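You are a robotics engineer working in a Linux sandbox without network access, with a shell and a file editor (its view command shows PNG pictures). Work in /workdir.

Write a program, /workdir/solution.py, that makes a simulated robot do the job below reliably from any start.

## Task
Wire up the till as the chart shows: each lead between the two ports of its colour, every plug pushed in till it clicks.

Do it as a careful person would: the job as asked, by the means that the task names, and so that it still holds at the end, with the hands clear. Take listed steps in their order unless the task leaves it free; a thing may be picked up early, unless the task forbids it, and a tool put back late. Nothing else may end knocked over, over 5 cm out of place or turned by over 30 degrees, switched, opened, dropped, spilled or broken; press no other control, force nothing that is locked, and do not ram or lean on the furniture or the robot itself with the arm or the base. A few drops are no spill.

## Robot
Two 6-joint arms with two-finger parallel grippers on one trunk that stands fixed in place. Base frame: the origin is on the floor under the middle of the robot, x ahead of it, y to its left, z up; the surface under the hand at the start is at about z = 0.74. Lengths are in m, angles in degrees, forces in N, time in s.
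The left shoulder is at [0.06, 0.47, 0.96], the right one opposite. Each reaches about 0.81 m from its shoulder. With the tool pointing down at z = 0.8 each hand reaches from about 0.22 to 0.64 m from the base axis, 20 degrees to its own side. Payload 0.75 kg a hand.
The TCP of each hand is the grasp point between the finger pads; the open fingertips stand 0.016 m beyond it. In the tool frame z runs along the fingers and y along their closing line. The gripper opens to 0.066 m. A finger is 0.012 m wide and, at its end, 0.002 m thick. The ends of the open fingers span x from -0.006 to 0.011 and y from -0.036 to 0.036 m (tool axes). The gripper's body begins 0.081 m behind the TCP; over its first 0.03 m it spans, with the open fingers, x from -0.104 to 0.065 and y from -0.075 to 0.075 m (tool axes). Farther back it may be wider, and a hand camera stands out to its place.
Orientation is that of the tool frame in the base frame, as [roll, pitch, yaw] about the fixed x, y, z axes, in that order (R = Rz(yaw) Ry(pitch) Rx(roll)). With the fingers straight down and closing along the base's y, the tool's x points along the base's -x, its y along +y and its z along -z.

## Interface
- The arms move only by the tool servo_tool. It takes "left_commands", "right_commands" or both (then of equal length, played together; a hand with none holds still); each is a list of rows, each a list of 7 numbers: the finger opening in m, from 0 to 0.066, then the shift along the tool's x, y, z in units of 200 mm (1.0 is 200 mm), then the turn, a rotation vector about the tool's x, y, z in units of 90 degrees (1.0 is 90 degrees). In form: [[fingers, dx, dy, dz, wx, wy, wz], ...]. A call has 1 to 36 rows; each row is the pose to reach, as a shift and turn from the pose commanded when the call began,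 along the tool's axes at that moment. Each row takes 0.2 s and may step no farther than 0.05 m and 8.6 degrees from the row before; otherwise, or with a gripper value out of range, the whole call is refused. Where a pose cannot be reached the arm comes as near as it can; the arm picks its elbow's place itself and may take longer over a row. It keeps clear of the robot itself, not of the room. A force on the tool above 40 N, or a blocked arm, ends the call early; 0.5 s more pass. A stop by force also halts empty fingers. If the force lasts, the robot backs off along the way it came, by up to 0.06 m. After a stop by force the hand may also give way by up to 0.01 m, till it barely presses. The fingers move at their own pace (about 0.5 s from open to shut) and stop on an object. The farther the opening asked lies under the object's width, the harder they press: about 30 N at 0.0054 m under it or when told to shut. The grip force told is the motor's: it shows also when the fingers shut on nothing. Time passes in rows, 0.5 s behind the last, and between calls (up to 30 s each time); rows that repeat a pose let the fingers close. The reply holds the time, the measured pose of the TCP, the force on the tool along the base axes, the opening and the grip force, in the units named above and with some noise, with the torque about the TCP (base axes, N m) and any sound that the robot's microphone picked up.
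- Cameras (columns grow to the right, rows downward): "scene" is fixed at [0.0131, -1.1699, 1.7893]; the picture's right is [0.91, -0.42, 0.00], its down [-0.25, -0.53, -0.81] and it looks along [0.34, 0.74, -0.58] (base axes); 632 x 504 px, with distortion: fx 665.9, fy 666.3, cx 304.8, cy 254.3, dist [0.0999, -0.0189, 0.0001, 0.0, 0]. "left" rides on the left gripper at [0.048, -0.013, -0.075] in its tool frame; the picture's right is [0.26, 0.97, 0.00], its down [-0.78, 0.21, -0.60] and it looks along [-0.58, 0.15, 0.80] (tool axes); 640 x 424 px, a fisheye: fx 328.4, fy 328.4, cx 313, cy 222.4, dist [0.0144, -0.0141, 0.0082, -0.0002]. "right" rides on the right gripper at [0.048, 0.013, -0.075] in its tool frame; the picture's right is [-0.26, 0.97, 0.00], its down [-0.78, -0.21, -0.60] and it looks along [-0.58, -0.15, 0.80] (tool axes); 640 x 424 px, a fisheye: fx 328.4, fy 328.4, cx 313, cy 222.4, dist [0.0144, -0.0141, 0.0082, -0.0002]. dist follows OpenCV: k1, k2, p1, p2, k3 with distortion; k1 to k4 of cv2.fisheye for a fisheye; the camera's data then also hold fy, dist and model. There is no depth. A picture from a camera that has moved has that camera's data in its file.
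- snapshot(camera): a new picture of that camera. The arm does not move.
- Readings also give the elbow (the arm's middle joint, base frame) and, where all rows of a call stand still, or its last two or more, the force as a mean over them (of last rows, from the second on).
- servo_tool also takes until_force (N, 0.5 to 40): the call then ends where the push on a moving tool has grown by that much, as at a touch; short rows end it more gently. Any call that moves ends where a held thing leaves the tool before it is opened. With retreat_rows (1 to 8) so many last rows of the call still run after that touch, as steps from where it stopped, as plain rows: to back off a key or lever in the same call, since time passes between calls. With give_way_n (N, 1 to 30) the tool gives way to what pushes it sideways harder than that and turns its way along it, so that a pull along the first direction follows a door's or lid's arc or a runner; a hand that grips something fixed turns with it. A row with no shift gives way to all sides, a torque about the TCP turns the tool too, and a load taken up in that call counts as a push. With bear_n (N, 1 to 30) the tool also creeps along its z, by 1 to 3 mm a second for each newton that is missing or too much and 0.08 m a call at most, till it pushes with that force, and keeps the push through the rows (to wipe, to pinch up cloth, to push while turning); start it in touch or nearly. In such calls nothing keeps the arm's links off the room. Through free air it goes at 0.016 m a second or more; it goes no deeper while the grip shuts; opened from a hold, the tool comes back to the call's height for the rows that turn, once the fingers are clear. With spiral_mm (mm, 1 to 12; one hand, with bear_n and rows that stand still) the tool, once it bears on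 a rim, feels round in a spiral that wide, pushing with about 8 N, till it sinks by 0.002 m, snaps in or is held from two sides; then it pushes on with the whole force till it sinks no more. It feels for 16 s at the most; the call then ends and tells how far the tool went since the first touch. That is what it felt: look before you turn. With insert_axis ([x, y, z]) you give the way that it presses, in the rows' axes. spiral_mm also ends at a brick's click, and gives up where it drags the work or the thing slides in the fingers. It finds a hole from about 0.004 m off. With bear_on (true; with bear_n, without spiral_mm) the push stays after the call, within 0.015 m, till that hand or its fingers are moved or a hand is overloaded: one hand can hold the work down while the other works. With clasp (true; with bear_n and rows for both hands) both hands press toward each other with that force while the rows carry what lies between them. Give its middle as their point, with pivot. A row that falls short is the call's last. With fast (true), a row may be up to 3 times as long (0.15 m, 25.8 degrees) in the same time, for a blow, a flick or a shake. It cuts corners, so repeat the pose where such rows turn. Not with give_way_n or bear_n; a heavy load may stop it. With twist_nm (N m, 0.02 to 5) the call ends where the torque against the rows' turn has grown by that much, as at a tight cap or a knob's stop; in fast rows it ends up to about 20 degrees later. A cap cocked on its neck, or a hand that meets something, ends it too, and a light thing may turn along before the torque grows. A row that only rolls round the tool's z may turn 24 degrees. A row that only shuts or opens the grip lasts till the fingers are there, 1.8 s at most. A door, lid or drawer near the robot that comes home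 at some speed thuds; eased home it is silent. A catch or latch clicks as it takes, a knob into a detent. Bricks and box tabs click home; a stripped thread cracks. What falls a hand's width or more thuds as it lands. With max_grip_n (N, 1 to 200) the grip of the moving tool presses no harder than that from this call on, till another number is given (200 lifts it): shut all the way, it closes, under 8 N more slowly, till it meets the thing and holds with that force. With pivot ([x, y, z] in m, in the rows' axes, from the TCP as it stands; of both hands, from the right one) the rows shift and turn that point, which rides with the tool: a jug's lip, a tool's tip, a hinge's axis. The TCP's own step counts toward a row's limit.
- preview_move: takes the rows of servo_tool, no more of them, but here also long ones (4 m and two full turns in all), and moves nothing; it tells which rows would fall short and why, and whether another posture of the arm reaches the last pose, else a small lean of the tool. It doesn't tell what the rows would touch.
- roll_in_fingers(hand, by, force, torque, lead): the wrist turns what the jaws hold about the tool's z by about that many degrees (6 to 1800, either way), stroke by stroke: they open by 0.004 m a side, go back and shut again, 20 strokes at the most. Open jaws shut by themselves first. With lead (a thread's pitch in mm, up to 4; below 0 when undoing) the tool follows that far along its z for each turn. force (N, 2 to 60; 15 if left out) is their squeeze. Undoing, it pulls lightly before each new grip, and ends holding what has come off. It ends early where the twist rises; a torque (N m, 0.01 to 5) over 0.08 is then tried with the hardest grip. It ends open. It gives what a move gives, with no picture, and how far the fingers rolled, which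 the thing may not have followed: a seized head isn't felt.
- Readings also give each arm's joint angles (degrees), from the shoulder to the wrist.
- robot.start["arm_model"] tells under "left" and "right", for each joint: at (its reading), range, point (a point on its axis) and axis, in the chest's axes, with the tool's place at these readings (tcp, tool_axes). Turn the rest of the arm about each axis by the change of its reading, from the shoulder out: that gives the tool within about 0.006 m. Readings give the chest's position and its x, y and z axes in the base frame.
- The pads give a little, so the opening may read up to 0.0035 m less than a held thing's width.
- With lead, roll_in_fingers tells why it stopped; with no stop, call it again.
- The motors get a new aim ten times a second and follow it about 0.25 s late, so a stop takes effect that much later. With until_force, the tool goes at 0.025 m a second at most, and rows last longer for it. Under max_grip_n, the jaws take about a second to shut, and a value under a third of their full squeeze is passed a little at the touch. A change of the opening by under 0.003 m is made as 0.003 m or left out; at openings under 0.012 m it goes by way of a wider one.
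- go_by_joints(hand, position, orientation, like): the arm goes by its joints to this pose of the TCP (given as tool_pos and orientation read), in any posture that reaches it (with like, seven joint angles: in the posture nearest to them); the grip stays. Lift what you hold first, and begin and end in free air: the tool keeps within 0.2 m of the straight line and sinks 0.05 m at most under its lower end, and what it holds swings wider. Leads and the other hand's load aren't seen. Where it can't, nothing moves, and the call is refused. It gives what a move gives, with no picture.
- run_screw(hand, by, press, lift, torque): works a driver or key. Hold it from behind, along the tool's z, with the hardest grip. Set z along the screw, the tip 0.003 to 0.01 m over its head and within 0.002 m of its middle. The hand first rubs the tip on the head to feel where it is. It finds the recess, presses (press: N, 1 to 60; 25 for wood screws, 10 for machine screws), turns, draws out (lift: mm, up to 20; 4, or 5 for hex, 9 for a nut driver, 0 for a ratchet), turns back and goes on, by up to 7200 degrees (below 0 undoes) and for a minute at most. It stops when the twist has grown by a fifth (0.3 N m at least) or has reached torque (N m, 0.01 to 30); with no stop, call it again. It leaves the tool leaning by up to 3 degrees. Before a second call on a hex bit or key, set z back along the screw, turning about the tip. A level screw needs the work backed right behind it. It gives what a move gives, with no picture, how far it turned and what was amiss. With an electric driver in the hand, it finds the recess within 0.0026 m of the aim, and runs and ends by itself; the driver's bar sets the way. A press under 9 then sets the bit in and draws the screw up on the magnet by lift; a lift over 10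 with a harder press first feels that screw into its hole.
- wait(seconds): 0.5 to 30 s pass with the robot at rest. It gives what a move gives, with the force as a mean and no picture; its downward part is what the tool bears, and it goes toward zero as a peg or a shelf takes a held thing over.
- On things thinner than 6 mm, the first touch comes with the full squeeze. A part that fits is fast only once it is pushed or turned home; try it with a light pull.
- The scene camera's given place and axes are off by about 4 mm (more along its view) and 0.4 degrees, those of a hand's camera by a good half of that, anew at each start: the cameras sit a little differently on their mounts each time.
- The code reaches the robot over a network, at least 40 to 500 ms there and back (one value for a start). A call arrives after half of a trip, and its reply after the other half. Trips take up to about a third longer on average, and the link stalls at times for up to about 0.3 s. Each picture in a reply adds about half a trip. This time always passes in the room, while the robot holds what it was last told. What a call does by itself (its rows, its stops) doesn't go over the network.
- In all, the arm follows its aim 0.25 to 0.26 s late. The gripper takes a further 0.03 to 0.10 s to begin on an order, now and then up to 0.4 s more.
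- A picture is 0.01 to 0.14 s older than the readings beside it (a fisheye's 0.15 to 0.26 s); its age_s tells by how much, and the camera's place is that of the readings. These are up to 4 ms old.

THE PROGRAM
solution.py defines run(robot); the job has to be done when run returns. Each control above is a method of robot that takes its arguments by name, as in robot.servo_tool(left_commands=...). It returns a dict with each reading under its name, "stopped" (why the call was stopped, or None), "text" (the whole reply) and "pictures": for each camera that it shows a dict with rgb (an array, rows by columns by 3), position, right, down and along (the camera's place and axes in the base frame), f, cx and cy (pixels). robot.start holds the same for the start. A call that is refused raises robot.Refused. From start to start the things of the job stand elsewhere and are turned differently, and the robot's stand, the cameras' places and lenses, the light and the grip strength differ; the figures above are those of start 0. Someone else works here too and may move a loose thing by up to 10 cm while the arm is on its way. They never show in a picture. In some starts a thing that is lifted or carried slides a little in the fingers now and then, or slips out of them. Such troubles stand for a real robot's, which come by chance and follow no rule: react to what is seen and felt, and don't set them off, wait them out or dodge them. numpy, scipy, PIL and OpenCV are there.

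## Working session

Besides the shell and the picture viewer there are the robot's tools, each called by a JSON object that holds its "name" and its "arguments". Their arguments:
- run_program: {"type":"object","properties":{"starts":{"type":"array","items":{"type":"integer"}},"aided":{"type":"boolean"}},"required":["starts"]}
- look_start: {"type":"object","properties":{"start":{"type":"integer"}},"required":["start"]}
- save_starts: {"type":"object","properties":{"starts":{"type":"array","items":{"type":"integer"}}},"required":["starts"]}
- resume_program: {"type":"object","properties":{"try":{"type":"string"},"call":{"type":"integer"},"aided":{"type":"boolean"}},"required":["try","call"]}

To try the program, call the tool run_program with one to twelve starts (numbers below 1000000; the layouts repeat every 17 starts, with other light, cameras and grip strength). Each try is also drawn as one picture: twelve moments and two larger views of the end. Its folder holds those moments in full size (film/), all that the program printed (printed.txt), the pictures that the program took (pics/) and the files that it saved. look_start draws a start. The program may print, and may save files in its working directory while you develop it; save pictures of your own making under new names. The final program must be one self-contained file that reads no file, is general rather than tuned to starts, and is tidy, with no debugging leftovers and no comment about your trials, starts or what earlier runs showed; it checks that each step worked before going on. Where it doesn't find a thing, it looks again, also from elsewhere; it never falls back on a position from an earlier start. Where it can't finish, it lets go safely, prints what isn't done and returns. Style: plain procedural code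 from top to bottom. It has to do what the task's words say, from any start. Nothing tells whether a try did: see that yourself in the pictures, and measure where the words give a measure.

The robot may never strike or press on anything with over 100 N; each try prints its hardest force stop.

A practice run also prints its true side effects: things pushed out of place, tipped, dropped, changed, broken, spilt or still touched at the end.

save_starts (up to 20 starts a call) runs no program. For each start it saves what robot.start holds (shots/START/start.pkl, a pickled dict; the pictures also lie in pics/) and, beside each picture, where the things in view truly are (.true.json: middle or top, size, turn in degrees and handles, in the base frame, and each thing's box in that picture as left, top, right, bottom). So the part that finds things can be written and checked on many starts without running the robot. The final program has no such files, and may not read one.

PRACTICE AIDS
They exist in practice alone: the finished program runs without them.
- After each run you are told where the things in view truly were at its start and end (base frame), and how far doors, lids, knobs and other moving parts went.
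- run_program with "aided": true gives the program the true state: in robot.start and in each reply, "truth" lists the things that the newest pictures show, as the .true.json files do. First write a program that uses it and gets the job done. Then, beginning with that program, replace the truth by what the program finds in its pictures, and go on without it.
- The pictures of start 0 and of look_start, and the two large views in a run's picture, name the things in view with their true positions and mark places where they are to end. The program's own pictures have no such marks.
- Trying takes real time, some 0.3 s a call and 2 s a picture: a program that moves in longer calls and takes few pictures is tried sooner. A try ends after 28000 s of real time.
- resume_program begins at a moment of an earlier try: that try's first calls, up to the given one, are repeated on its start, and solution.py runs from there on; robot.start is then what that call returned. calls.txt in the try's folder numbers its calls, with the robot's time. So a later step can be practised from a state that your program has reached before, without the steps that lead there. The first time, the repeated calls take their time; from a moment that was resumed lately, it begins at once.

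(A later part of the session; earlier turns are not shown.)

```bash
cd /workdir && cat src/f_act.py
```

```text
# ---------------------------------------------------------------- looking for things

def view_from(robot, hand, place):
    take_turn(robot, hand)
    travel(robot, hand, post(hand, *place))
    return look(robot, hand)


def survey(robot):
    """Looks over the table with both hands' cameras, learns the arms' errors and finds the devices and the plugs."""
    views = []
    for places in (POSTS[:6], POSTS[6:]):
        views += [view_from(robot, hand, place) for hand in HANDS[::-1] for place in places]
        marks = calibrate(views)
        if place_devices(marks, views):
            for view in views:
                take_in(view)
            find_snags(views)
            return
    raise RuntimeError("the eight ports were not all found")


def search(robot, colour):
    """Looks from one post after another, near the colour's cord first, till one of its loose plugs shows."""
    cord = GRID[CORDS == COLOURS.index(colour) + 1]
    middle = np.median(cord, axis=0) if len(cord) else np.zeros(3)
    for hand, place in sorted(itertools.product(HANDS, POSTS), key=lambda p: gap(post(p[0], *p[1]), frame(middle))):
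        take_in(view_from(robot, hand, place))
        if LOOSE[colour]:
            return


def forget(plug):
    LOOSE[plug["colour"]] = [p for p in LOOSE[plug["colour"]] if gap(p["pose"], plug["pose"]) > 0.013]


def posts_before(pose):
    """The nearer hand, and the posts from which it can look at this spot on a device's face."""
    hand = min(HANDS, key=lambda hand: gap(pose, frame(ARM[hand]["shoulder"])))
    x, y = pose[:2, 3] * [1, SIDE[hand]]
    near = [(max(x - back, 0.3), y + aside, 0.88, 0, 35) for back in (0.12, 0.17) for aside in (0, 0.06, -0.06)]
    return hand, [place for place in near if joint_room(readings_for(hand, post(hand, *place))) > 0] + POSTS


def find_again(robot, port):
    """Looks at a device from before it, and then from the posts, till its port shows."""
    hand, places = posts_before(port_pose(port))
    for place in places:
        take_in(view_from(robot, hand, place))
        if not port["lost"]:
            return
    port["lost"] = False
    raise RuntimeError(f"the {port['colour']} port of the {port['device']} was not found again")


def inspect(robot):
    """Looks at every port with the fingers wide open, so that a plug that has come out again is noticed."""
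    for port in PORTS:
        hand, places = posts_before(port_pose(port))
        ARM[hand]["opening"] = 0.066
        take_in(view_from(robot, hand, places[0]))


def sight(robot, hand, plug, swerve):
    """The plug as a new picture shows it, if it has not moved far or turned by more than so many degrees."""
    view, colour = look(robot, hand), plug["colour"]
    near = [p for p in take_in(view) if p["colour"] == colour and gap(p["pose"], plug["pose"]) < 0.02]
    seen = [p for p in near if p["pose"][:3, 0] @ plug["pose"][:3, 0] >= np.cos(swerve * RAD)]
    if seen:
        return min(seen, key=lambda p: gap(p["pose"], plug["pose"]))
    pose, rim = fit(view, colour, plug_rim, plug["pose"], (0.003, 0.003, 0.003, 3, 3, 3), (10, 7, 4, 3, 2, 1.5))
    if rim > 0.045 and plug_look(view, colour, pose)[0] > 0.55:
        return dict(plug, pose=pose)
    if not near:
        forget(plug)
    raise RuntimeError(f"the {colour} plug is not where it was")


def squared(held, on_side):
    """A plug's pose in the tool's frame as shut fingers leave it: in the middle, with its sides along the pads."""
    pitch = np.arctan2(held[2, 0], -held[0, 0])
    return frame(held[:3, 3] * [1, 0, 1], tool_turn(0, pitch).T @ rot_x(on_side * np.pi / 2 + (held[0, 0] > 0) * np.pi))


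def without(view, colour, doubtful):
    """The view less these points of a colour's outline."""
    return dict(view, edges={colour: [part[~doubtful] for part in view["edges"][colour]]})


def off_finger(view, colour, side):
    """How many pixels each point of a colour's outline lies off that finger's edge, toward the other finger."""
    hand = view["hand"]
    ends = apply(inverse(view["camera"]) @ true_tool(hand, view["joints"]), (FINGER_EDGE + [0, ARM[hand]["width"] / 2, 0]) * [1, side, 1])
    return view["edges"][colour][0] @ unit(np.cross(*ends)) * -side * view["lens"]["f"]


def check_load(view):
    """Measures how the held plug sits in the fingers. False if the picture does not show that clearly."""
    arm = ARM[view["hand"]]
    load, tool, fits = arm["load"], true_tool(view["hand"], view["joints"]), []
    colour, near = load["colour"], np.sign(arm["mount"][1, 3])
    if arm["width"] < 0.014:
        view = without(view, colour, off_finger(view, colour, near) < MARGIN)
    spread = np.array([0.003, 0.002, 0.003, 0.5, 5, 0.5])[[0, 2, 1, 3, 5, 4] if load["on_side"] else range(6)]
    for pitch, x, z in itertools.product((0, -12, 12, -25, 25, -40, 40), (0, -0.004, 0.004), (0, 0.004, -0.004)):
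        slid = frame(PAD + [x, 0, z], rot_y(pitch * RAD)) @ frame(-PAD) @ squared(load["pose"], load["on_side"])
        pose, rim = fit(view, colour, plug_rim, tool @ slid, spread)
        body, boot, _ = plug_look(view, colour, pose)
        fits.append((rim + 0.03 * body + 0.02 * boot, pose))
        if fits[0][0] > 0.095:
            break
    merit, pose = max(fits, key=lambda f: f[0])
    if merit > 0.075:
        load["pose"] = inverse(tool) @ pose
    return merit > 0.075


def check_port(view, port):
    """Measures where the port is, by the part of its rim that neither the fingers nor the held plug cut off.
    False if the picture does not show it near its place."""
    colour, fits = port["colour"], []
    camera = inverse(true_tool(view["hand"], view["joints"]) @ ARM[view["hand"]]["load"]["pose"]) @ view["camera"]
    hidden = plug_rim(colour, camera[:3, 3], view["edges"][colour][0] @ camera[:3, :3].T)[0] < 0.0012
    view = without(view, colour, hidden | (np.minimum(off_finger(view, colour, 1), off_finger(view, colour, -1)) < MARGIN))
    for x, y in itertools.product((0, 0.006, -0.006), (0, 0.004, -0.004, 0.008, -0.008)):
        guess = port_pose(port) @ frame((x, y, 0))
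        fits.append(fit(view, colour, plate_rim, guess, (0.005, 0.005, 0.001, 0.3, 0.3, 1)))
        if fits[0][1] > 0.06:
            break
    pose, rim = max(fits, key=lambda f: f[1])
    if rim > 0.035:
        sight_line = (pose - view["camera"])[:3, 3]
        note_port(port, shifted(pose, 0.5 * sight_line * (PORT_Z - pose[2, 3]) / min(sight_line[2], -0.04)))
    return rim > 0.035


def near_cords(mask):
    """The middle lines of what is as thick in a picture as a cord at the fingertips."""
    thick = ndimage.distance_transform_edt(mask)
    return (thick > 5.5) & (thick > ndimage.maximum_filter(thick, 3) - 0.6) & (ndimage.maximum_filter(thick, 25) < 11)


def caught_cord(low, high):
    """Whether another lead's cord has come up with the fingers: it shows beside them before and after lifting, as thick as ever."""
    hand = high["hand"]
    tips = to_pixels(high["lens"], apply(inverse(high["camera"]) @ true_tool(hand, high["joints"]), PAD))
    near = cv2.circle(np.zeros(high["wood"].shape, np.uint8), np.int32(tips).tolist(), 75, 1, -1) > 0
    return any(np.sum(near & near_cords(mask) & ndimage.binary_dilation(near_cords(low["mask"][colour]), iterations=12)) > 3
               for colour, mask in high["mask"].items() if colour != ARM[hand]["load"]["colour"])


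def by_body(hand):
    """Whether the fingers' opening fits the held plug's body lying flat, and whether it fits it on edge."""
    arm = ARM[hand]
    return [abs(arm["width"] + 0.001 - 2 * half) < 0.0018 for half in BODY[arm["load"]["colour"]][1:]]


# ---------------------------------------------------------------- handling a plug

def lift(robot, plug, grip, widths):
    """Shuts the fingers on a plug or a cord and lifts it. Gives the picture from up there.
    What is not within these widths, or may have another lead pinched in with it, is left on the table."""
    hand, pose = grip["hand"], grasp_pose(plug, grip)
    arm = ARM[hand]
    go_straight(robot, hand, backed(pose, 0.012), backed(pose, 0.004), step=0.006)
    set_down(robot, hand, pose)
    set_fingers(robot, hand, 0.0)
    if widths[0] < arm["width"] < widths[1]:
        pose, low = true_tool(hand), look(robot, hand)
        arm["load"] = {"colour": plug["colour"], "on_side": plug["on_side"], "port": grip["port"], "firm": False,
                       "pose": squared(inverse(pose) @ plug["pose"], plug["on_side"])}
        points, boxes = hand_points(arm["width"]), obstacles()
        rises = [shifted(backed(pose, back), (0, 0, 0.055 + back * pose[2, 2])) for back in (0, 0.03, 0.06)]
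        go_straight(robot, hand, max(rises, key=lambda rise: min(0.005, *(hand_room(hand, stop, points, boxes)
                                                                           for stop in between(pose, rise, 0.015, 1)))))
        high = look(robot, hand)
        if arm["width"] < widths[0]:
            arm["load"] = None
            raise RuntimeError(f"the {plug['colour']} lead slipped out of the fingers")
        arm["load"]["tangled"] = caught_cord(low, high)
        if not arm["load"]["tangled"] or grip["along"] != BY_BOOT and any(by_body(hand)):
            return high
        go_straight(robot, hand, shifted(pose, (0, 0, 0.004)), step=0.012)
    let_go(robot, hand, max(arm["width"] + 0.008, grip_opening(plug, grip)))
    raise RuntimeError(f"the fingers did not shut on the {plug['colour']} lead alone")


def pick(robot, plug, grip):
    """Takes the plug off the table; the arm's load then tells how it is held."""
    hand, colour = grip["hand"], plug["colour"]
    arm = ARM[hand]
    MISSES.append((plug["pose"], grip))
    take_turn(robot, hand)
    arm["opening"] = grip_opening(plug, grip)
    travel(robot, hand, backed(grasp_pose(plug, grip), 0.07))
    plug = sight(robot, hand, plug, 180)
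    planned = MISSES.pop()[1]
    grip = choose_grip(plug, [hand])
    MISSES.append((plug["pose"], grip or planned))
    if grip is None or grip["cost"] > planned["cost"] + 5:
        raise RuntimeError(f"the {hand} hand cannot take the {colour} plug well")
    arm["opening"] = grip_opening(plug, grip)
    if abs(frame_twist(inverse(true_tool(hand)) @ backed(grasp_pose(plug, grip), 0.07)) / np.repeat([0.015, 0.2], 3)).max() > 1:
        travel(robot, hand, backed(grasp_pose(plug, grip), 0.07))
    go_straight(robot, hand, backed(grasp_pose(plug, grip), 0.022))
    plug = sight(robot, hand, plug, 20)
    view = lift(robot, plug, grip, (0.003, 2 * BODY[colour][1] + 0.005))
    MISSES.pop()
    forget(plug)
    load = arm["load"]
    flat, edgewise = by_body(hand)
    if flat or edgewise:
        load["on_side"], load["pose"] = not flat, squared(load["pose"], not flat)
    load["firm"] = check_load(view) and (flat or edgewise) and not load["tangled"]


def let_go(robot, hand, opening):
    """Opens the fingers, draws them back and looks at what they have left."""
    ease_off(robot, hand)
    ARM[hand]["load"] = None
    set_fingers(robot, hand, opening)
    draw_back(robot, hand, 0.065)
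    view = look(robot, hand)
    take_in(view)
    return view


def lay_down(robot, hand):
    """Lays the held plug flat on the table, where it is easy to take to its port."""
    arm = ARM[hand]
    load = arm["load"]
    rest = choose_rest(hand, load["colour"], load["pose"], load["on_side"], load["port"])
    if rest is None:
        raise RuntimeError(f"there is no place to lay the {load['colour']} plug")
    RESTS.append((load["colour"], rest @ load["pose"]))
    travel(robot, hand, shifted(rest, (0, 0, 0.045)))
    try:
        go_straight(robot, hand, shifted(rest, (0, 0, 0.005)), step=0.012)
        set_down(robot, hand, shifted(rest, (0, 0, 0.001)))
    finally:
        let_go(robot, hand, max(arm["width"], 2 * BODY[load["colour"]][1]) + 0.012)


def tug(robot, colour):
    """Takes a lead by its cord near the loose end, and draws a plug that is hidden or hard to take into the open."""
    end = cord_end(colour)
    stretches = cord_stretches(colour, end)
    choices = [(grip["cost"] + 30 * abs(along - 0.04), along, stretch, grip)
               for stretch, along in zip(stretches, along_cord(colour, end, stretches)) if along < 0.25
               for grip in [choose_grip(stretch)] if grip]
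    if not choices:
        LOOSE[colour].clear()
        raise RuntimeError(f"the {colour} lead cannot be taken")
    _, along, stretch, grip = min(choices, key=lambda choice: choice[0])
    hand = grip["hand"]
    MISSES.append((stretch["pose"], grip))
    take_turn(robot, hand)
    ARM[hand]["opening"] = 0.05
    travel(robot, hand, backed(grasp_pose(stretch, grip), 0.07))
    take_in(look(robot, hand))
    seen = [other for other in cord_stretches(colour, apply(stretch["pose"], np.array([0.1, 0, 0])))
            if gap(other["pose"], stretch["pose"]) < 0.012]
    if not seen:
        raise RuntimeError(f"the {colour} cord is not where it was")
    stretch = min(seen, key=lambda other: gap(other["pose"], stretch["pose"]))
    pose = grasp_pose(stretch, grip)
    goal = shifted(pose, choose_pull(hand, colour, pose, end, along))
    ARM[hand]["opening"] = grip_opening(stretch, grip)
    lift(robot, stretch, grip, (0.0008, 0.011))
    LOOSE[colour].clear()
    try:
        go_straight(robot, hand, shifted(goal, (0, 0, 0.055)), shifted(goal, (0, 0, 0.008)), step=0.012)
    finally:
        let_go(robot, hand, 0.03)


def ports_in_reach(hand):
    """The empty ports that the held plug can go into, held as it is; the one it is meant for comes first."""
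    load = ARM[hand]["load"]
    shallow = apply(inverse(load["pose"]), finger_points(0, 4))[:, 2].min() > 0.002
    if not load["firm"] or load["on_side"] or shallow or load["pose"][0, 0] > -0.55 or load["pose"][2, 0] < 0.05:
        return []
    ports = [port for port in empty_ports(load["colour"]) if port_room(hand, port, load["pose"]) > -1
             and (port is load["port"] or not overreach(load["colour"], seated(port)))]
    return sorted(ports, key=lambda port: port is not load["port"])


def held_tip(hand):
    """Where the held plug's tip is in the tool's frame."""
    load = ARM[hand]["load"]
    return apply(load["pose"], np.array([BODY[load["colour"]][0] + TIP[load["colour"]], 0, 0]))


def tip_in_port(hand, port):
    return apply(inverse(port_pose(port)) @ true_tool(hand), held_tip(hand))


def line_up(robot, hand, port, off):
    """Brings the plug up before the port, measuring both anew on the way. False if it has to be taken anew."""
    load = ARM[hand]["load"]
    travel(robot, hand, tool_at_port(port, load["pose"], -0.062, off + [0, 0.008]))
    for depth, above in ((-0.042, 0.004), (-0.026, 0.002)):
        go_straight(robot, hand, tool_at_port(port, load["pose"], depth, off + [0, above]), step=0.008)
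        view = look(robot, hand)
        load["firm"] = check_load(view)
        if not any(other is port for other in ports_in_reach(hand)):
            return False
        if not check_port(view, port):
            port["lost"] = True
            raise RuntimeError(f"the {port['colour']} port of the {port['device']} is not where it was")
    return True


def creep(robot, hand, port, shift):
    """Moves the aim by a shift along the port's axes.
    The shoulder and the elbow have much play, so they only ever turn the way that leads into the port."""
    arm, axes = ARM[hand], port_pose(port)[:3, :3]
    step, inward = (readings_for(hand, shifted(true_tool(hand), axes @ s)) - arm["joints"] for s in (shift, [0.001, 0, 0]))
    way = np.r_[np.sign(step[0]) if abs(step[0]) > 0.05 * RAD else arm["way"][0], np.sign(inward[1:3]), arm["way"][3:]]
    step[1:3] *= step[1:3] * way[1:3] > 0
    step += 0.6 * (way != arm["way"]) * way * (LAG[1] - LAG[0])
    arm["way"] = way
    step_aim(robot, hand, step)


def touch(robot, hand, port, off):
    """Creeps along the port's axis by sight till the tip meets something."""
    arm = ARM[hand]
    free = [arm["force"]]
    while len(free) < 15 and (tip := tip_in_port(hand, port))[0] < -0.004:
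        creep(robot, hand, port, [np.clip(-0.4 * tip[0], 0.002, 0.005), *0.6 * (off - tip[1:])])
        free.append(arm["force"])
    for _ in range(14):
        tip = tip_in_port(hand, port)
        if (np.median(free[-4:], axis=0) - arm["force"]) @ port_pose(port)[:3, 0] > 1.2 or tip[0] > 0.005:
            return
        creep(robot, hand, port, [0.001, *0.4 * (off - tip[1:])])


def clicked():
    """Whether a plug has been heard to snap home, and not to pop out again."""
    sounds = " ".join(HEARD)
    return sounds.rfind("snap") > sounds.rfind("pop")


def press(robot, hand, port, wiggle, rises, spare=0.0, way=0.022):
    """Works the plug in with a wiggle, which takes much less force than a plain push, and for this way (m) at the most.
    Round by round the push grows by these rises (N), or else by what is spare while the plug makes little headway.
    True if the plug has entered but is not home yet."""
    arm, inward = ARM[hand], port_pose(port)[:3, 0]
    first = depth = tip_in_port(hand, port)[0]
    moved = sag = 0.0
    for count, rise in enumerate(rises):
        extra = min(1.2, spare) if moved < 0.0005 and not rise else 0.0
        spare -= extra
        sag, sagged = max(0, -0.0015 - tip_in_port(hand, port)[2]), sag
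        shift = inward * moved + [0, 0, 2.3 * sag - 2 * sagged]
        step = readings_for(hand, shifted(true_tool(hand), shift)) - arm["joints"]
        step += (rise + extra) * inward @ jacobian(hand, held_tip(hand)) / STIFFNESS
        aim = pose_for(hand, joints_for(hand, arm["aim"]) + step)
        send(robot, hand, [aim @ frame(turn=rot_z(angle)) for angle in wiggle] + [aim] * 2)
        moved = max(0, tip_in_port(hand, port)[0] - depth)
        depth += moved
        entered = depth > 0.005 or depth - first > 0.003
        if clicked() or depth - first > way or count >= 4 and not entered:
            break
    return entered and not clicked()


def press_home(robot, hand, port):
    """Presses till the click. The printer is light, so for a hard push the other hand holds it down, if there is room for that."""
    helper, light = other_hand(hand), port["device"] == "printer"
    hold = choose_hold(helper) if light else None
    if hold is None:
        wide = light and port["tries"] % 2 == 0
        press(robot, hand, port, WIDE_WIGGLE if wide else WIGGLE, (3, 2) + (0,) * 22, DEVICES[port["device"]]["push"] - 5,
              0.027 if wide else TIP[port["colour"]] + 0.007)
    elif press(robot, hand, port, WIGGLE, (3, 2, 0, 0, 0), way=TIP[port["colour"]]):
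        ARM[helper]["opening"] = 0.004
        travel(robot, helper, shifted(hold, (0, 0, 0.04)))
        try:
            go_straight(robot, helper, shifted(hold, (0, 0, -0.004)), step=0.008)
            step_aim(robot, helper, np.array([0, 0, -14]) @ jacobian(helper, PAD) / STIFFNESS)
            press(robot, hand, port, FINE_WIGGLE, (4, 4, 2, 2, 0, 2, 0, 0), way=0.012)
            ease_off(robot, hand)
        finally:
            ease_off(robot, helper)
            go_straight(robot, helper, shifted(hold, (0, 0, 0.04)))
            take_turn(robot, hand)


def pull_out(robot, hand, port):
    here, outward = true_tool(hand), -port_pose(port)[:3, 0]
    angles = np.tile(WIGGLE, 2 if tip_in_port(hand, port)[0] > 0.005 else 0)
    wiggles = [shifted(here, outward * 0.0003 * k) @ frame(turn=rot_z(angle)) for k, angle in enumerate(angles)]
    go_straight(robot, hand, *wiggles, shifted(here, outward * 0.04), step=0.005)


def plug_in(robot, hand, port):
    """Puts the held plug into the port, or backs away with it if that fails."""
    arm = ARM[hand]
    for _ in range(4):
        off = np.array(AIM_OFFSETS[port["tries"] % len(AIM_OFFSETS)])
        if not line_up(robot, hand, port, off):
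            return
        port["tries"] += 1
        HEARD.clear()
        touch(robot, hand, port, off)
        try:
            press_home(robot, hand, port)
        except RuntimeError as trouble:
            print(f"The push was cut short: {trouble}.")
        ease_off(robot, hand)
        if clicked():
            port["wired"] = True
            let_go(robot, hand, arm["width"] + 0.011)
            return
        pull_out(robot, hand, port)
```

```bash
cd /workdir && cat src/g_main.py; cat dev/build.sh; cat dev/full.py; cat dev/e29.py; cat dev/ed.py
```

```text
# ---------------------------------------------------------------- the job

def urgency(plug):
    """A plug that lies close to a device or to the deck is best taken before other leads get in the way."""
    place = plug["pose"][:3, 3]
    return np.clip(150 * (0.09 - clearance(place[None], device_boxes())), 0, 6) + np.clip(300 * (DECK[0] + 0.076 - place[0]), 0, 14)


def next_plug(robot, rounds):
    """The plug to take next, and the grip for it: easy ones first, and a lead that is begun before the others."""
    open_colours = [colour for colour in COLOURS if empty_ports(colour)]
    ranks = {colour: 2.5 * len(empty_ports(colour)) + 0.5 * ORDER.index(colour) + 2 * max(0, rounds[colour] - 4)
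             for colour in open_colours}
    first = min(ranks, key=ranks.get)
    if not LOOSE[first]:
        rounds[first] += 1
        search(robot, first)
    plugs = [plug for colour in open_colours for plug in LOOSE[colour] if sum(gap(plug["pose"], pose) < 0.02 for pose, _ in MISSES) < 4]
    choices = [(ranks[plug["colour"]] + grip["cost"] - urgency(plug), plug, grip) for plug in plugs
               for grip in [choose_grip(plug)] if grip and grip["cost"] < 9 + rounds[plug["colour"]]]
    if not LOOSE[first] or not choices:
        rounds[first] += 1
        tug(robot, first)
        raise RuntimeError(f"the {first} lead had to be moved first")
    return min(choices, key=lambda choice: choice[0])[1:]


def empty_hands(robot):
    """After a mishap: a plug that is still held is laid down, and both hands come up clear of things."""
    for hand, arm in ARM.items():
        if arm["load"] and arm["width"] < 0.003:
            arm["load"] = None
        if true_tool(hand)[2, 3] < 0.8:
            ease_off(robot, hand)
            if not arm["load"] and arm["opening"] == 0:
                set_fingers(robot, hand, arm["width"] + 0.012)
            if arm["load"]:
                go_straight(robot, hand, shifted(true_tool(hand), -0.03 * (true_tool(hand) @ arm["load"]["pose"])[:3, 0]))
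            draw_back(robot, hand, 0.045)
        if arm["load"]:
            lay_down(robot, hand)
        arm["opening"] = max(arm["opening"], 0.03)


def wire_up(robot):
    rounds = dict.fromkeys(COLOURS, 0)
    for _ in range(40):
        try:
            empty_hands(robot)
            if all(port["wired"] for port in PORTS):
                inspect(robot)
            if all(port["wired"] for port in PORTS) or any(port["tries"] > 10 for port in PORTS):
                return
            for port in PORTS:
                if port["lost"]:
                    find_again(robot, port)
            plug, grip = next_plug(robot, rounds)
            rounds[plug["colour"]] += 1
            pick(robot, plug, grip)
            for port in ports_in_reach(grip["hand"])[:1]:
                plug_in(robot, grip["hand"], port)
        except (RuntimeError, robot.Refused) as trouble:
            print(f"Trying again: {trouble}.")


def job(robot):
    for hand in HANDS:
        set_up_arm(robot.start, hand)
    try:
        survey(robot)
        wire_up(robot)
    except (RuntimeError, robot.Refused) as trouble:
        print(f"Giving up: {trouble}.")
    try:
        empty_hands(robot)
        for hand in HANDS:
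            take_turn(robot, hand)
    except (RuntimeError, robot.Refused) as trouble:
        print(f"The hands could not be cleared: {trouble}.")
    for port in PORTS:
        if not port["wired"]:
            print(f"Not done: the {port['colour']} port of the {port['device']} has no plug.")
#!/bin/bash
# dev/build.sh experiment
cd /workdir; cat src/[a-h]_*.py dev/rec.py dev/trace.py dev/x.py dev/$1.py > solution.py; python -m py_compile solution.py && wc -l solution.py
_send=send
def send(*a,**k):
    if len(LOG)>CAP: raise SystemError('budget')
    return _send(*a,**k)
CAP=900
trace('tug',lambda r,c:c,lambda x,r,c:[ps(p) for p in LOOSE[c]])
trace('inspect',None,lambda x,r:[p['wired'] for p in PORTS])
def main(robot): job(robot)
trace('caught_cord',None,lambda x,*a:x)
trace('find_snags',None,lambda x,*a:{c:s for c,s in SNAGS.items() if s})
trace('choose_pull',None,lambda x,h,c,p,e,a:f'{x} end {e} along {a:.3f} from {pp(p)}')
exec(open('/workdir/dev/full.py').read())
def main(robot):
    restore('/workdir/runs/045_start2',428)
    wire_up(robot); print([p['wired'] for p in PORTS])
import re
def sub(path, old, new):
    path='/workdir/src/'+path; s=open(path).read(); assert s.count(old)==1,(path,old,s.count(old)); open(path,'w').write(s.replace(old,new))
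def cut(path, name, new):
    path='/workdir/src/'+path; s=open(path).read(); m=re.search(r'^def '+name+r'\(.*?(?=^def |^# ----|\Z)',s,re.S|re.M); assert m,name
    open(path,'w').write(s[:m.start()]+(new.strip('\n')+'\n\n\n' if new else '')+s[m.end():])
```

```bash
cd /workdir && cat src/b_vision.py
```

```text
# ---------------------------------------------------------------- pictures

def wood_gain(rgb):
    """Gains for red, green and blue that give the table top its usual colour."""
    hue, sat, value = cv2.split(cv2.cvtColor(np.float32(rgb) / 255, cv2.COLOR_RGB2HSV))
    wood = np.float32(rgb[(hue > 22) & (hue < 44) & (sat > 0.18) & (sat < 0.62) & (value > 0.25) & (value < 0.95)])
    return WOOD / WOOD[1] / np.median(wood / wood[:, 1:2], axis=0) if len(wood) > 2000 else np.ones(3)


def fisheye(lens, angle):
    k, a2 = lens["dist"], angle * angle
    return 1 + a2 * (k[0] + a2 * (k[1] + a2 * (k[2] + a2 * k[3])))


def to_rays(lens, pixels):
    flat = (pixels - [lens["cx"], lens["cy"]]) / [lens["f"], lens["fy"]]
    angle = radius = np.linalg.norm(flat, axis=-1, keepdims=True)
    for _ in range(4):
        angle = radius / fisheye(lens, angle)
    return np.concatenate([unit(flat) * np.sin(angle), np.cos(angle)], axis=-1)


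def to_pixels(lens, points):
    angle = np.arccos(np.clip(unit(points)[..., 2:], -1, 1))
    return unit(points[..., :2]) * angle * fisheye(lens, angle) * [lens["f"], lens["fy"]] + [lens["cx"], lens["cy"]]


def sample(image, pixels, outside=0.0):
    return ndimage.map_coordinates(np.float32(image), [pixels[..., 1], pixels[..., 0]], order=1, cval=outside)


def outline(image, mask, colour):
    """Points on the rim of a colour's patches, to a fraction of a pixel, with their outward directions."""
    rows, cols = np.nonzero(mask & ~ndimage.binary_erosion(mask, border_value=1))
    down, right = np.gradient(cv2.GaussianBlur(np.float32(mask), (0, 0), 1.2))
    out = -np.c_[right[rows, cols], down[rows, cols]]
    keep = np.linalg.norm(out, axis=1) > 0.08
    points, out = np.c_[cols, rows][keep].astype(float), unit(out[keep])
    tint = cv2.GaussianBlur(image @ np.float32(TINT[colour]), (0, 0), 0.6)
    steps = np.linspace(-3, 3, 13)
    for _ in range(2):
        across = sample(tint, points[:, None] + steps[:, None] * out[:, None])
        low = across[:, -3:].mean(axis=1)
        rise = np.maximum(across[:, :3].mean(axis=1) - low, 1e-3)
        share = np.clip((across - low[:, None]) / rise[:, None], -0.1, 1.1)
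        move = 0.5 * (share.sum(axis=1) - share[:, 0] / 2 - share[:, -1] / 2) - 3
        points = points + np.clip(move, -2, 2)[:, None] * out
    keep = (rise > 10) & (abs(move) < 0.7) & (points > 4).all(axis=1) & (points < np.array(mask.shape[::-1]) - 5).all(axis=1)
    return points[keep], out[keep]


def make_view(hand, picture):
    arm = ARM[hand]
    lens = {key: picture[key] for key in ("f", "fy", "cx", "cy", "dist")}
    image = np.float32(picture["rgb"] * arm["gain"])
    hue, sat, value = cv2.split(cv2.cvtColor(cv2.GaussianBlur(image, (0, 0), 0.7) / 255, cv2.COLOR_RGB2HSV))
    view = {"hand": hand, "lens": lens, "mask": {}, "edges": {}, "sat": sat, "value": value,
            "wood": (hue > 20) & (hue < 46) & (sat > 0.28) & (value > 0.12),
            "joints": joints_for(hand, camera_pose(picture) @ inverse(arm["mount"]))}
    for colour, (first, last, least) in HUE.items():
        strength = sat * value * (((hue - first) % 360 < last - first) & (sat > least))
        mask = strength > np.maximum(0.07, 0.4 * cv2.dilate(strength, np.ones((11, 11))))
        points, out = outline(image, mask, colour)
        rays = to_rays(lens, points)
        view["mask"][colour] = mask
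        view["edges"][colour] = rays, unit(to_rays(lens, points + out) - rays)
    coloured = np.any(list(view["mask"].values()), axis=0)
    view["covered"] = {colour: ndimage.binary_dilation(coloured & ~mask, iterations=2) & ~mask for colour, mask in view["mask"].items()}
    view["camera"] = true_camera(hand, view["joints"])
    return view


# ---------------------------------------------------------------- fitting plugs and ports to outlines

def box_distance(points, half, rounding):
    over = abs(points) - np.array(half) + rounding
    return np.linalg.norm(np.maximum(over, 0), axis=-1) + np.minimum(over.max(axis=-1), 0) - rounding


def plug_distance(colour, points):
    behind = -points[..., 0] - BODY[colour][0]
    cone = np.hypot(points[..., 1], points[..., 2]) - BOOT[1] + (BOOT[1] - BOOT[2]) * behind / BOOT[0]
    boot = np.maximum(cone, np.maximum(behind - BOOT[0], -behind - 0.002))
    return np.minimum(box_distance(points, BODY[colour], ROUNDING), boot)


def slope(distance, points):
    return unit(np.stack([distance(points + d) - distance(points - d) for d in np.eye(points.shape[1]) * 2e-4], axis=1))


def plug_rim(colour, eye, rays):
    """For each ray: by how much it misses the plug, where it comes nearest, and the outward direction there."""
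    depth, span = -rays @ eye, 0.03
    for count in (21, 7, 7):
        trials = depth[:, None] + np.linspace(-span, span, count)
        miss = plug_distance(colour, eye + trials[..., None] * rays[:, None])
        depth, span = trials[np.arange(len(rays)), miss.argmin(axis=1)], 2 * span / (count - 1)
    points = eye + depth[:, None] * rays
    out = slope(lambda p: plug_distance(colour, p), points)
    out = unit(out - rays * np.sum(out * rays, axis=1, keepdims=True))
    on_plug = points[:, 0] > 0.002 - BODY[colour][0] - BOOT[0]
    return np.where(on_plug, miss.min(axis=1) + 0.0008 * depth, 1.0), points, out


def plate_distance(colour, points):
    return np.maximum(box_distance(points, PLATE[:2], PLATE[2]), -box_distance(points, HOLE[colour][:2], HOLE[colour][2]))


def plate_rim(colour, eye, rays):
    depth = -eye[0] / np.maximum(rays[:, 0], 1e-3)
    points = eye + depth[:, None] * rays
    flat = np.c_[np.zeros(len(rays)), slope(lambda p: plate_distance(colour, p), points[:, 1:])]
    out = unit(np.cross(np.cross([1, 0, 0], flat), rays))
    lean = np.sum(out * flat, axis=1)
    return plate_distance(colour, points[:, 1:]) * abs(lean) - 0.0009 * depth, points, out * np.sign(lean)[:, None]


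def fit(view, colour, rim, guess, spread, gates=(6, 4, 3, 2, 1.5, 1.5), start=None):
    """Moves a pose till its shape lies on the colour's outline. The spread tells how far (m) and by how
    many degrees it may be off the guess, along its own axes. Gives the pose and the length of rim matched (m)."""
    rays, outs = view["edges"][colour]
    pose = guess if start is None else start
    toward = apply(inverse(view["camera"]), pose[:3, 3])
    near = (np.linalg.norm(np.cross(rays, toward), axis=1) < 0.036) & (rays @ toward > 0)
    rays, outs = rays[near], outs[near]
    pixel = np.linalg.norm(toward) / view["lens"]["f"]
    firmness = 1 / (np.array(spread) * [1, 1, 1, RAD, RAD, RAD]) ** 2
    if len(rays) < 12:
        return pose, 0.0
    for gate in gates:
        camera = inverse(pose) @ view["camera"]
        miss, points, out = rim(colour, camera[:3, 3], rays @ camera[:3, :3].T)
        agrees = np.sum(out * (outs @ camera[:3, :3].T), axis=1) > 0.7
        weight = agrees * np.clip(1 - (miss / pixel / gate) ** 2, 0, 1) ** 2
        rows = np.c_[out, np.cross(points, out)]
        weighted = rows.T * weight / (0.8 * pixel) ** 2
        off = frame_twist(inverse(guess) @ pose)
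        pose = pose @ twist_frame(np.linalg.solve(weighted @ rows + np.diag(firmness), weighted @ miss - firmness * off))
    return pose, np.sum(weight > 0.2) * pixel


def plug_points(colour):
    """Points whose hulls make up a plug's body and its boot."""
    corners = np.array(np.meshgrid([-1, 1], [-1, 1], [-1, 1])).reshape(3, -1).T
    body = (corners[:, None] * (np.array(BODY[colour]) - 0.002 * (1 - np.eye(3)))).reshape(-1, 3)
    ring = np.array([[0, np.cos(a), np.sin(a)] for a in np.arange(8) * np.pi / 4])
    back = np.array([-BODY[colour][0], 0, 0])
    return body, np.vstack([back + ring * BOOT[1], back - [BOOT[0], 0, 0] + ring * BOOT[2]])


def lying_plug(colour, x, y, yaw, on_side):
    return frame([x, y, TABLE_Z + BODY[colour][1 if on_side else 2]], rot_z(yaw) @ rot_x(on_side * np.pi / 2))


def draw_hull(shape, pixels):
    canvas = np.zeros(shape, np.uint8)
    cv2.fillConvexPoly(canvas, cv2.convexHull(np.int32(np.round(pixels * 8))), 1, shift=3)
    return canvas


def match_plug(view, colour, spot, free):
    """The likeliest poses of a plug lying near a spot on the table, by matching its silhouette to the free mask."""
    eye, step = view["camera"][:3, 3], 0.001
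    along = unit(spot - eye)
    right = unit(np.cross(along, view["camera"][:3, 1]))
    axes = np.array([right, np.cross(along, right)])
    grid = (np.stack(np.meshgrid(np.arange(101), np.arange(101)), axis=-1) - 50) * step
    patch = sample(np.maximum(free, 0.4 * view["covered"][colour]), to_pixels(view["lens"], apply(inverse(view["camera"]), spot + grid @ axes)))
    found = []
    for on_side in (False, True)[:1 + (colour != "red")]:
        for yaw in np.arange(0, 360, 12) * RAD:
            pose = lying_plug(colour, *spot[:2], yaw, on_side)
            ways = [apply(pose, part) - eye for part in plug_points(colour)]
            body, boot = [draw_hull((71, 71), (w * ((spot - eye) @ along / (w @ along))[:, None]) @ axes.T / step + 35) for w in ways]
            whole = body | boot
            pattern = np.float32(whole) + 1.5 * (whole - body) - 0.8 * (cv2.dilate(whole, np.ones((7, 7))) - whole)
            _, score, _, best = cv2.minMaxLoc(cv2.matchTemplate(patch, np.float32(pattern), cv2.TM_CCORR))
            way = spot + (np.array(best) - 15) * step @ axes - eye
            place = eye + way * (spot[2] - eye[2]) / way[2]
            found.append((score / pattern.clip(0).sum(), on_side, lying_plug(colour, *place[:2], yaw, on_side)))
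    return sorted(found, key=lambda f: -f[0])


def plug_look(view, colour, pose):
    """How well a plug at this pose explains the picture: the share of its body and of its boot in its colour,
    and its silhouette. What another lead covers is left out of the count, up to a part."""
    mask, covered = view["mask"][colour], view["covered"][colour]
    local = inverse(view["camera"]) @ pose
    body, boot = [draw_hull(mask.shape, to_pixels(view["lens"], apply(local, part))) > 0 for part in plug_points(colour)]
    shares = [mask[part].sum() / max((part & ~covered).sum(), 0.6 * part.sum(), 1) for part in (body, boot & ~body)]
    return shares[0], shares[1] if (boot & ~body).any() else 1.0, body | boot


def find_plugs(view, colour, rough=False):
    """The plugs of a colour that lie on the table, each as a dict with its pose. Rough: the camera's pose is still in doubt."""
    bridged = cv2.morphologyEx(np.uint8(view["mask"][colour]), cv2.MORPH_CLOSE, cv2.getStructuringElement(cv2.MORPH_ELLIPSE, (21, 21)))
    free = view["mask"][colour] | (bridged > 0) & view["covered"][colour]
    eye, turn = view["camera"][:3, 3], view["camera"][:3, :3]
    thickness = cv2.distanceTransform(np.uint8(free), cv2.DIST_L2, 5)
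    rows, cols = np.nonzero((thickness > 2.5) & (thickness >= cv2.dilate(thickness, np.ones((7, 7)))))
    rays = to_rays(view["lens"], np.c_[cols, rows].astype(float)) @ turn.T
    depth = (TABLE_Z + 0.0065 - eye[2]) / np.minimum(rays[:, 2], -1e-3)
    spots, radius = eye + rays * depth[:, None], thickness[rows, cols] * depth / view["lens"]["f"]
    likely = (radius > 0.0042) & (radius < 0.017) & (depth < 0.5) & (rays[:, 2] < -0.3) & (spots[:, 0] < 0.72)
    spread = (0.02, 0.02, 0.02, 4, 4, 20) if rough else (0.01, 0.01, 0.002, 4, 3, 20)
    plugs, tried = [], []
    for i in sorted(np.nonzero(likely)[0], key=lambda i: -radius[i]):
        if not free[rows[i], cols[i]] or any(np.linalg.norm(spots[i] - t) < 0.012 for t in tried):
            continue
        tried.append(spots[i])
        matches, fits = match_plug(view, colour, spots[i], free), []
        for score, on_side, guess in matches:
            if score < max(0.5, matches[0][0] - 0.12) or len(fits) == 4:
                break
            if any(on_side == f["on_side"] and guess[:3, 0] @ f["pose"][:3, 0] > 0.8 for f in fits):
                continue
            order = [0, 2, 1, 3, 5, 4] if on_side else range(6)
            pose, rim = fit(view, colour, plug_rim, guess, np.array(spread)[order])
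            body, boot, shape = plug_look(view, colour, pose)
            shown = 1 - min(0.35, (view["covered"][colour] & shape).sum() / max(shape.sum(), 1))
            off = abs(pose[2, 3] - guess[2, 3]) / spread[2]
            fits.append({"colour": colour, "pose": pose, "on_side": on_side, "rim": rim, "filled": body, "shown": shown, "shape": shape,
                         "merit": rim / 0.11 + body + 0.5 * boot - 0.02 * off ** 2 - 0.04 * on_side})
        best = max(fits, key=lambda f: f["merit"], default=None)
        if best and min(best["rim"] / 0.045, best["filled"] / 0.7, free[best["shape"]].mean() / 0.6) > best["shown"]:
            shape = best.pop("shape")
            free &= ~shape
            around = ndimage.binary_dilation(shape, iterations=6) & ~ndimage.binary_dilation(shape, iterations=2)
            if (view["wood"] | view["covered"][colour])[around].mean() > 0.35:
                plugs.append(best)
    return plugs


def find_ports(view, colour, rough=False):
    """The poses of the empty ports of a colour that are wholly in sight."""
    eye, turn = view["camera"][:3, 3], view["camera"][:3, :3]
    labels, _ = ndimage.label(view["mask"][colour])
    ports = []
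    for label, box in enumerate(ndimage.find_objects(labels), 1):
        patch = labels[box] == label
        if not 80 < patch.sum() < 12000:
            continue
        pixels = np.argwhere(patch)[:, ::-1] + [box[1].start, box[0].start]
        hull = cv2.convexHull(np.int32(pixels))
        area = cv2.contourArea(hull) + cv2.arcLength(hull, True) / 2
        ray = turn @ to_rays(view["lens"], pixels.mean(axis=0))
        if patch.sum() < 0.5 * area or ray[0] < 0.2:
            continue
        fits = []
        for yaw in (0, -25 * RAD, 25 * RAD):
            facing = max(ray @ rot_z(yaw)[:, 0], 0.1)
            place = eye + ray * view["lens"]["f"] * np.sqrt(4 * PLATE[0] * PLATE[1] * facing / area)
            if abs(place[2] - PORT_Z) > 0.06 or not 0.3 < place[0] < 0.75:
                continue
            if not rough:
                place = eye + ray * (PORT_Z - eye[2]) / ray[2] if ray[2] < -0.25 else place
            spread = (0.03, 0.03, 0.03, 4, 4, 15) if rough else (0.02, 0.02, 0.002, 0.3, 0.3, 15)
            pose, rim = fit(view, colour, plate_rim, frame(place, rot_z(yaw)), spread, (8, 5, 3, 2, 1.5, 1.5))
            whole = (cv2.arcLength(hull, True) + 2 * np.sqrt(np.pi * max(area - patch.sum(), 0))) * gap(pose, view["camera"]) / view["lens"]["f"]
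            fits.append((rim / whole, pose))
        share, pose = max(fits, key=lambda f: f[0], default=(0, None))
        if share > 0.55 and abs(pose[2, 3] - PORT_Z) < (0.04 if rough else 0.008) and plate_look(view, colour, pose):
            ports.append(pose)
    return ports


def plate_look(view, colour, pose):
    """Whether the picture shows this colour all over the plate, faintly at most in its hole, and not around it."""
    grid = np.array(np.meshgrid(np.linspace(-0.018, 0.018, 25), np.linspace(-0.014, 0.014, 21))).reshape(2, -1).T
    pixels = to_pixels(view["lens"], apply(inverse(view["camera"]) @ pose, np.c_[np.zeros(len(grid)), grid]))
    seen = sample(view["mask"][colour], pixels)
    strength = seen * sample(view["sat"] * view["value"], pixels)
    distance, hole = plate_distance(colour, grid), box_distance(grid, HOLE[colour][:2], HOLE[colour][2]) < -0.0015
    plate, around = distance < -0.0015, (distance > 0.0015) & ~hole
    return seen[plate].mean() > 0.88 and strength[hole].mean() < 0.65 * strength[plate].mean() and seen[around].mean() < 0.25


# ---------------------------------------------------------------- calibration

def group_sightings(views, rough):
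    """Gathers what the views show into landmarks: (height, [(view, place in its camera's frame), ...])."""
    marks = []
    for view in views:
        view["camera"] = true_camera(view["hand"], view["joints"])
        for colour in COLOURS:
            sights = [("port", PORT_Z, pose) for pose in find_ports(view, colour, rough)]
            sights += [("plug", TABLE_Z + BODY[colour][1 if p["on_side"] else 2], p["pose"])
                       for p in find_plugs(view, colour, rough) if p["filled"] > 0.88 and p["rim"] > 0.07]
            for kind, height, pose in sights:
                sight = (view, apply(inverse(view["camera"]), pose[:3, 3]))
                marks.append({"kind": (kind, colour), "height": height, "sights": [sight]})
    return marks


def mark_place(mark):
    return np.median([apply(true_camera(view["hand"], view["joints"]), local) for view, local in mark["sights"]], axis=0)


def merge_marks(marks, reach):
    """Joins sightings of one kind from different views, the nearest first."""
    marks = [dict(mark, place=mark_place(mark)) for mark in marks]
    while True:
        pairs = [(np.linalg.norm(a["place"] - b["place"]) / reach[a["kind"][0]], i, j)
                 for i, a in enumerate(marks) for j, b in enumerate(marks[:i])
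                 if a["kind"] == b["kind"] and not any(u is v for u, _ in a["sights"] for v, _ in b["sights"])]
        if not pairs or min(pairs)[0] > 1:
            return marks
        _, i, j = min(pairs)
        other = marks.pop(i)
        marks[j]["sights"] = marks[j]["sights"] + other["sights"]
        marks[j]["place"] = mark_place(marks[j])


def adjust(views, marks):
    """Finds the arms' errors that make all sightings of each landmark agree."""
    spread = np.r_[np.array([1, 0.7, 0.7, 3, 2, 3]) * RAD, [0.0012] * 3, [0.2 * RAD] * 3, [0.003] * 3, [0.4 * RAD] * 2]
    sights = [(k, next(i for i, v in enumerate(views) if v is view), local)
              for k, mark in enumerate(marks) for view, local in mark["sights"]]
    which, where, local = (np.array(column) for column in zip(*sights))
    heights = np.array([mark["height"] for mark in marks])
    sure = np.array([0.0005 if mark["kind"][0] == "port" else 0.001 for mark in marks])
    ranges = np.linalg.norm(local, axis=1, keepdims=True)
    ways = local / ranges

    def misfit(x):
        errors = dict(zip(HANDS, x.reshape(2, -1) * spread))
        cameras = np.array([true_camera(v["hand"], v["joints"], errors[v["hand"]]) for v in views])[where]
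        places = np.einsum("nij,nj->ni", cameras[:, :3, :3], local) + cameras[:, :3, 3]
        along = np.einsum("nij,nj->ni", cameras[:, :3, :3], ways)
        outer = along[:, :, None] * along[:, None, :]
        root = (np.eye(3) - outer) / (0.0003 + 0.0015 * ranges[..., None]) + outer / (0.15 * ranges[..., None] ** 2)
        info, pull = np.zeros((len(marks), 3, 3)), np.zeros((len(marks), 3))
        info[:, 2, 2], pull[:, 2] = 1 / sure ** 2, heights / sure ** 2
        np.add.at(info, which, root @ root)
        np.add.at(pull, which, np.einsum("nij,nj->ni", root @ root, places))
        best = np.linalg.solve(info, pull[..., None])[..., 0]
        return np.r_[np.einsum("nij,nj->ni", root, places - best[which]).ravel(), (best[:, 2] - heights) / sure, x]

    x = np.concatenate([ARM[hand]["errors"] / spread for hand in HANDS])
    for loss in ("soft_l1", "cauchy"):
        x = least_squares(misfit, x, loss=loss, f_scale=2.0, max_nfev=25).x
    for hand, errors in zip(HANDS, x.reshape(2, -1) * spread):
        ARM[hand]["errors"] = errors


def calibrate(views):
    """Works out the arms' errors from the plugs and ports in the views. Gives the landmarks."""
    sightings = group_sightings(views, True)
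    adjust(views, sightings)
    adjust(views, merge_marks(sightings, {"port": 0.05, "plug": 0.015}))
    adjust(views, merge_marks(sightings, {"port": 0.03, "plug": 0.012}))
    marks = merge_marks(group_sightings(views, False), {"port": 0.02, "plug": 0.008})
    adjust(views, marks)
    for view in views:
        view["camera"] = true_camera(view["hand"], view["joints"])
    return marks
```

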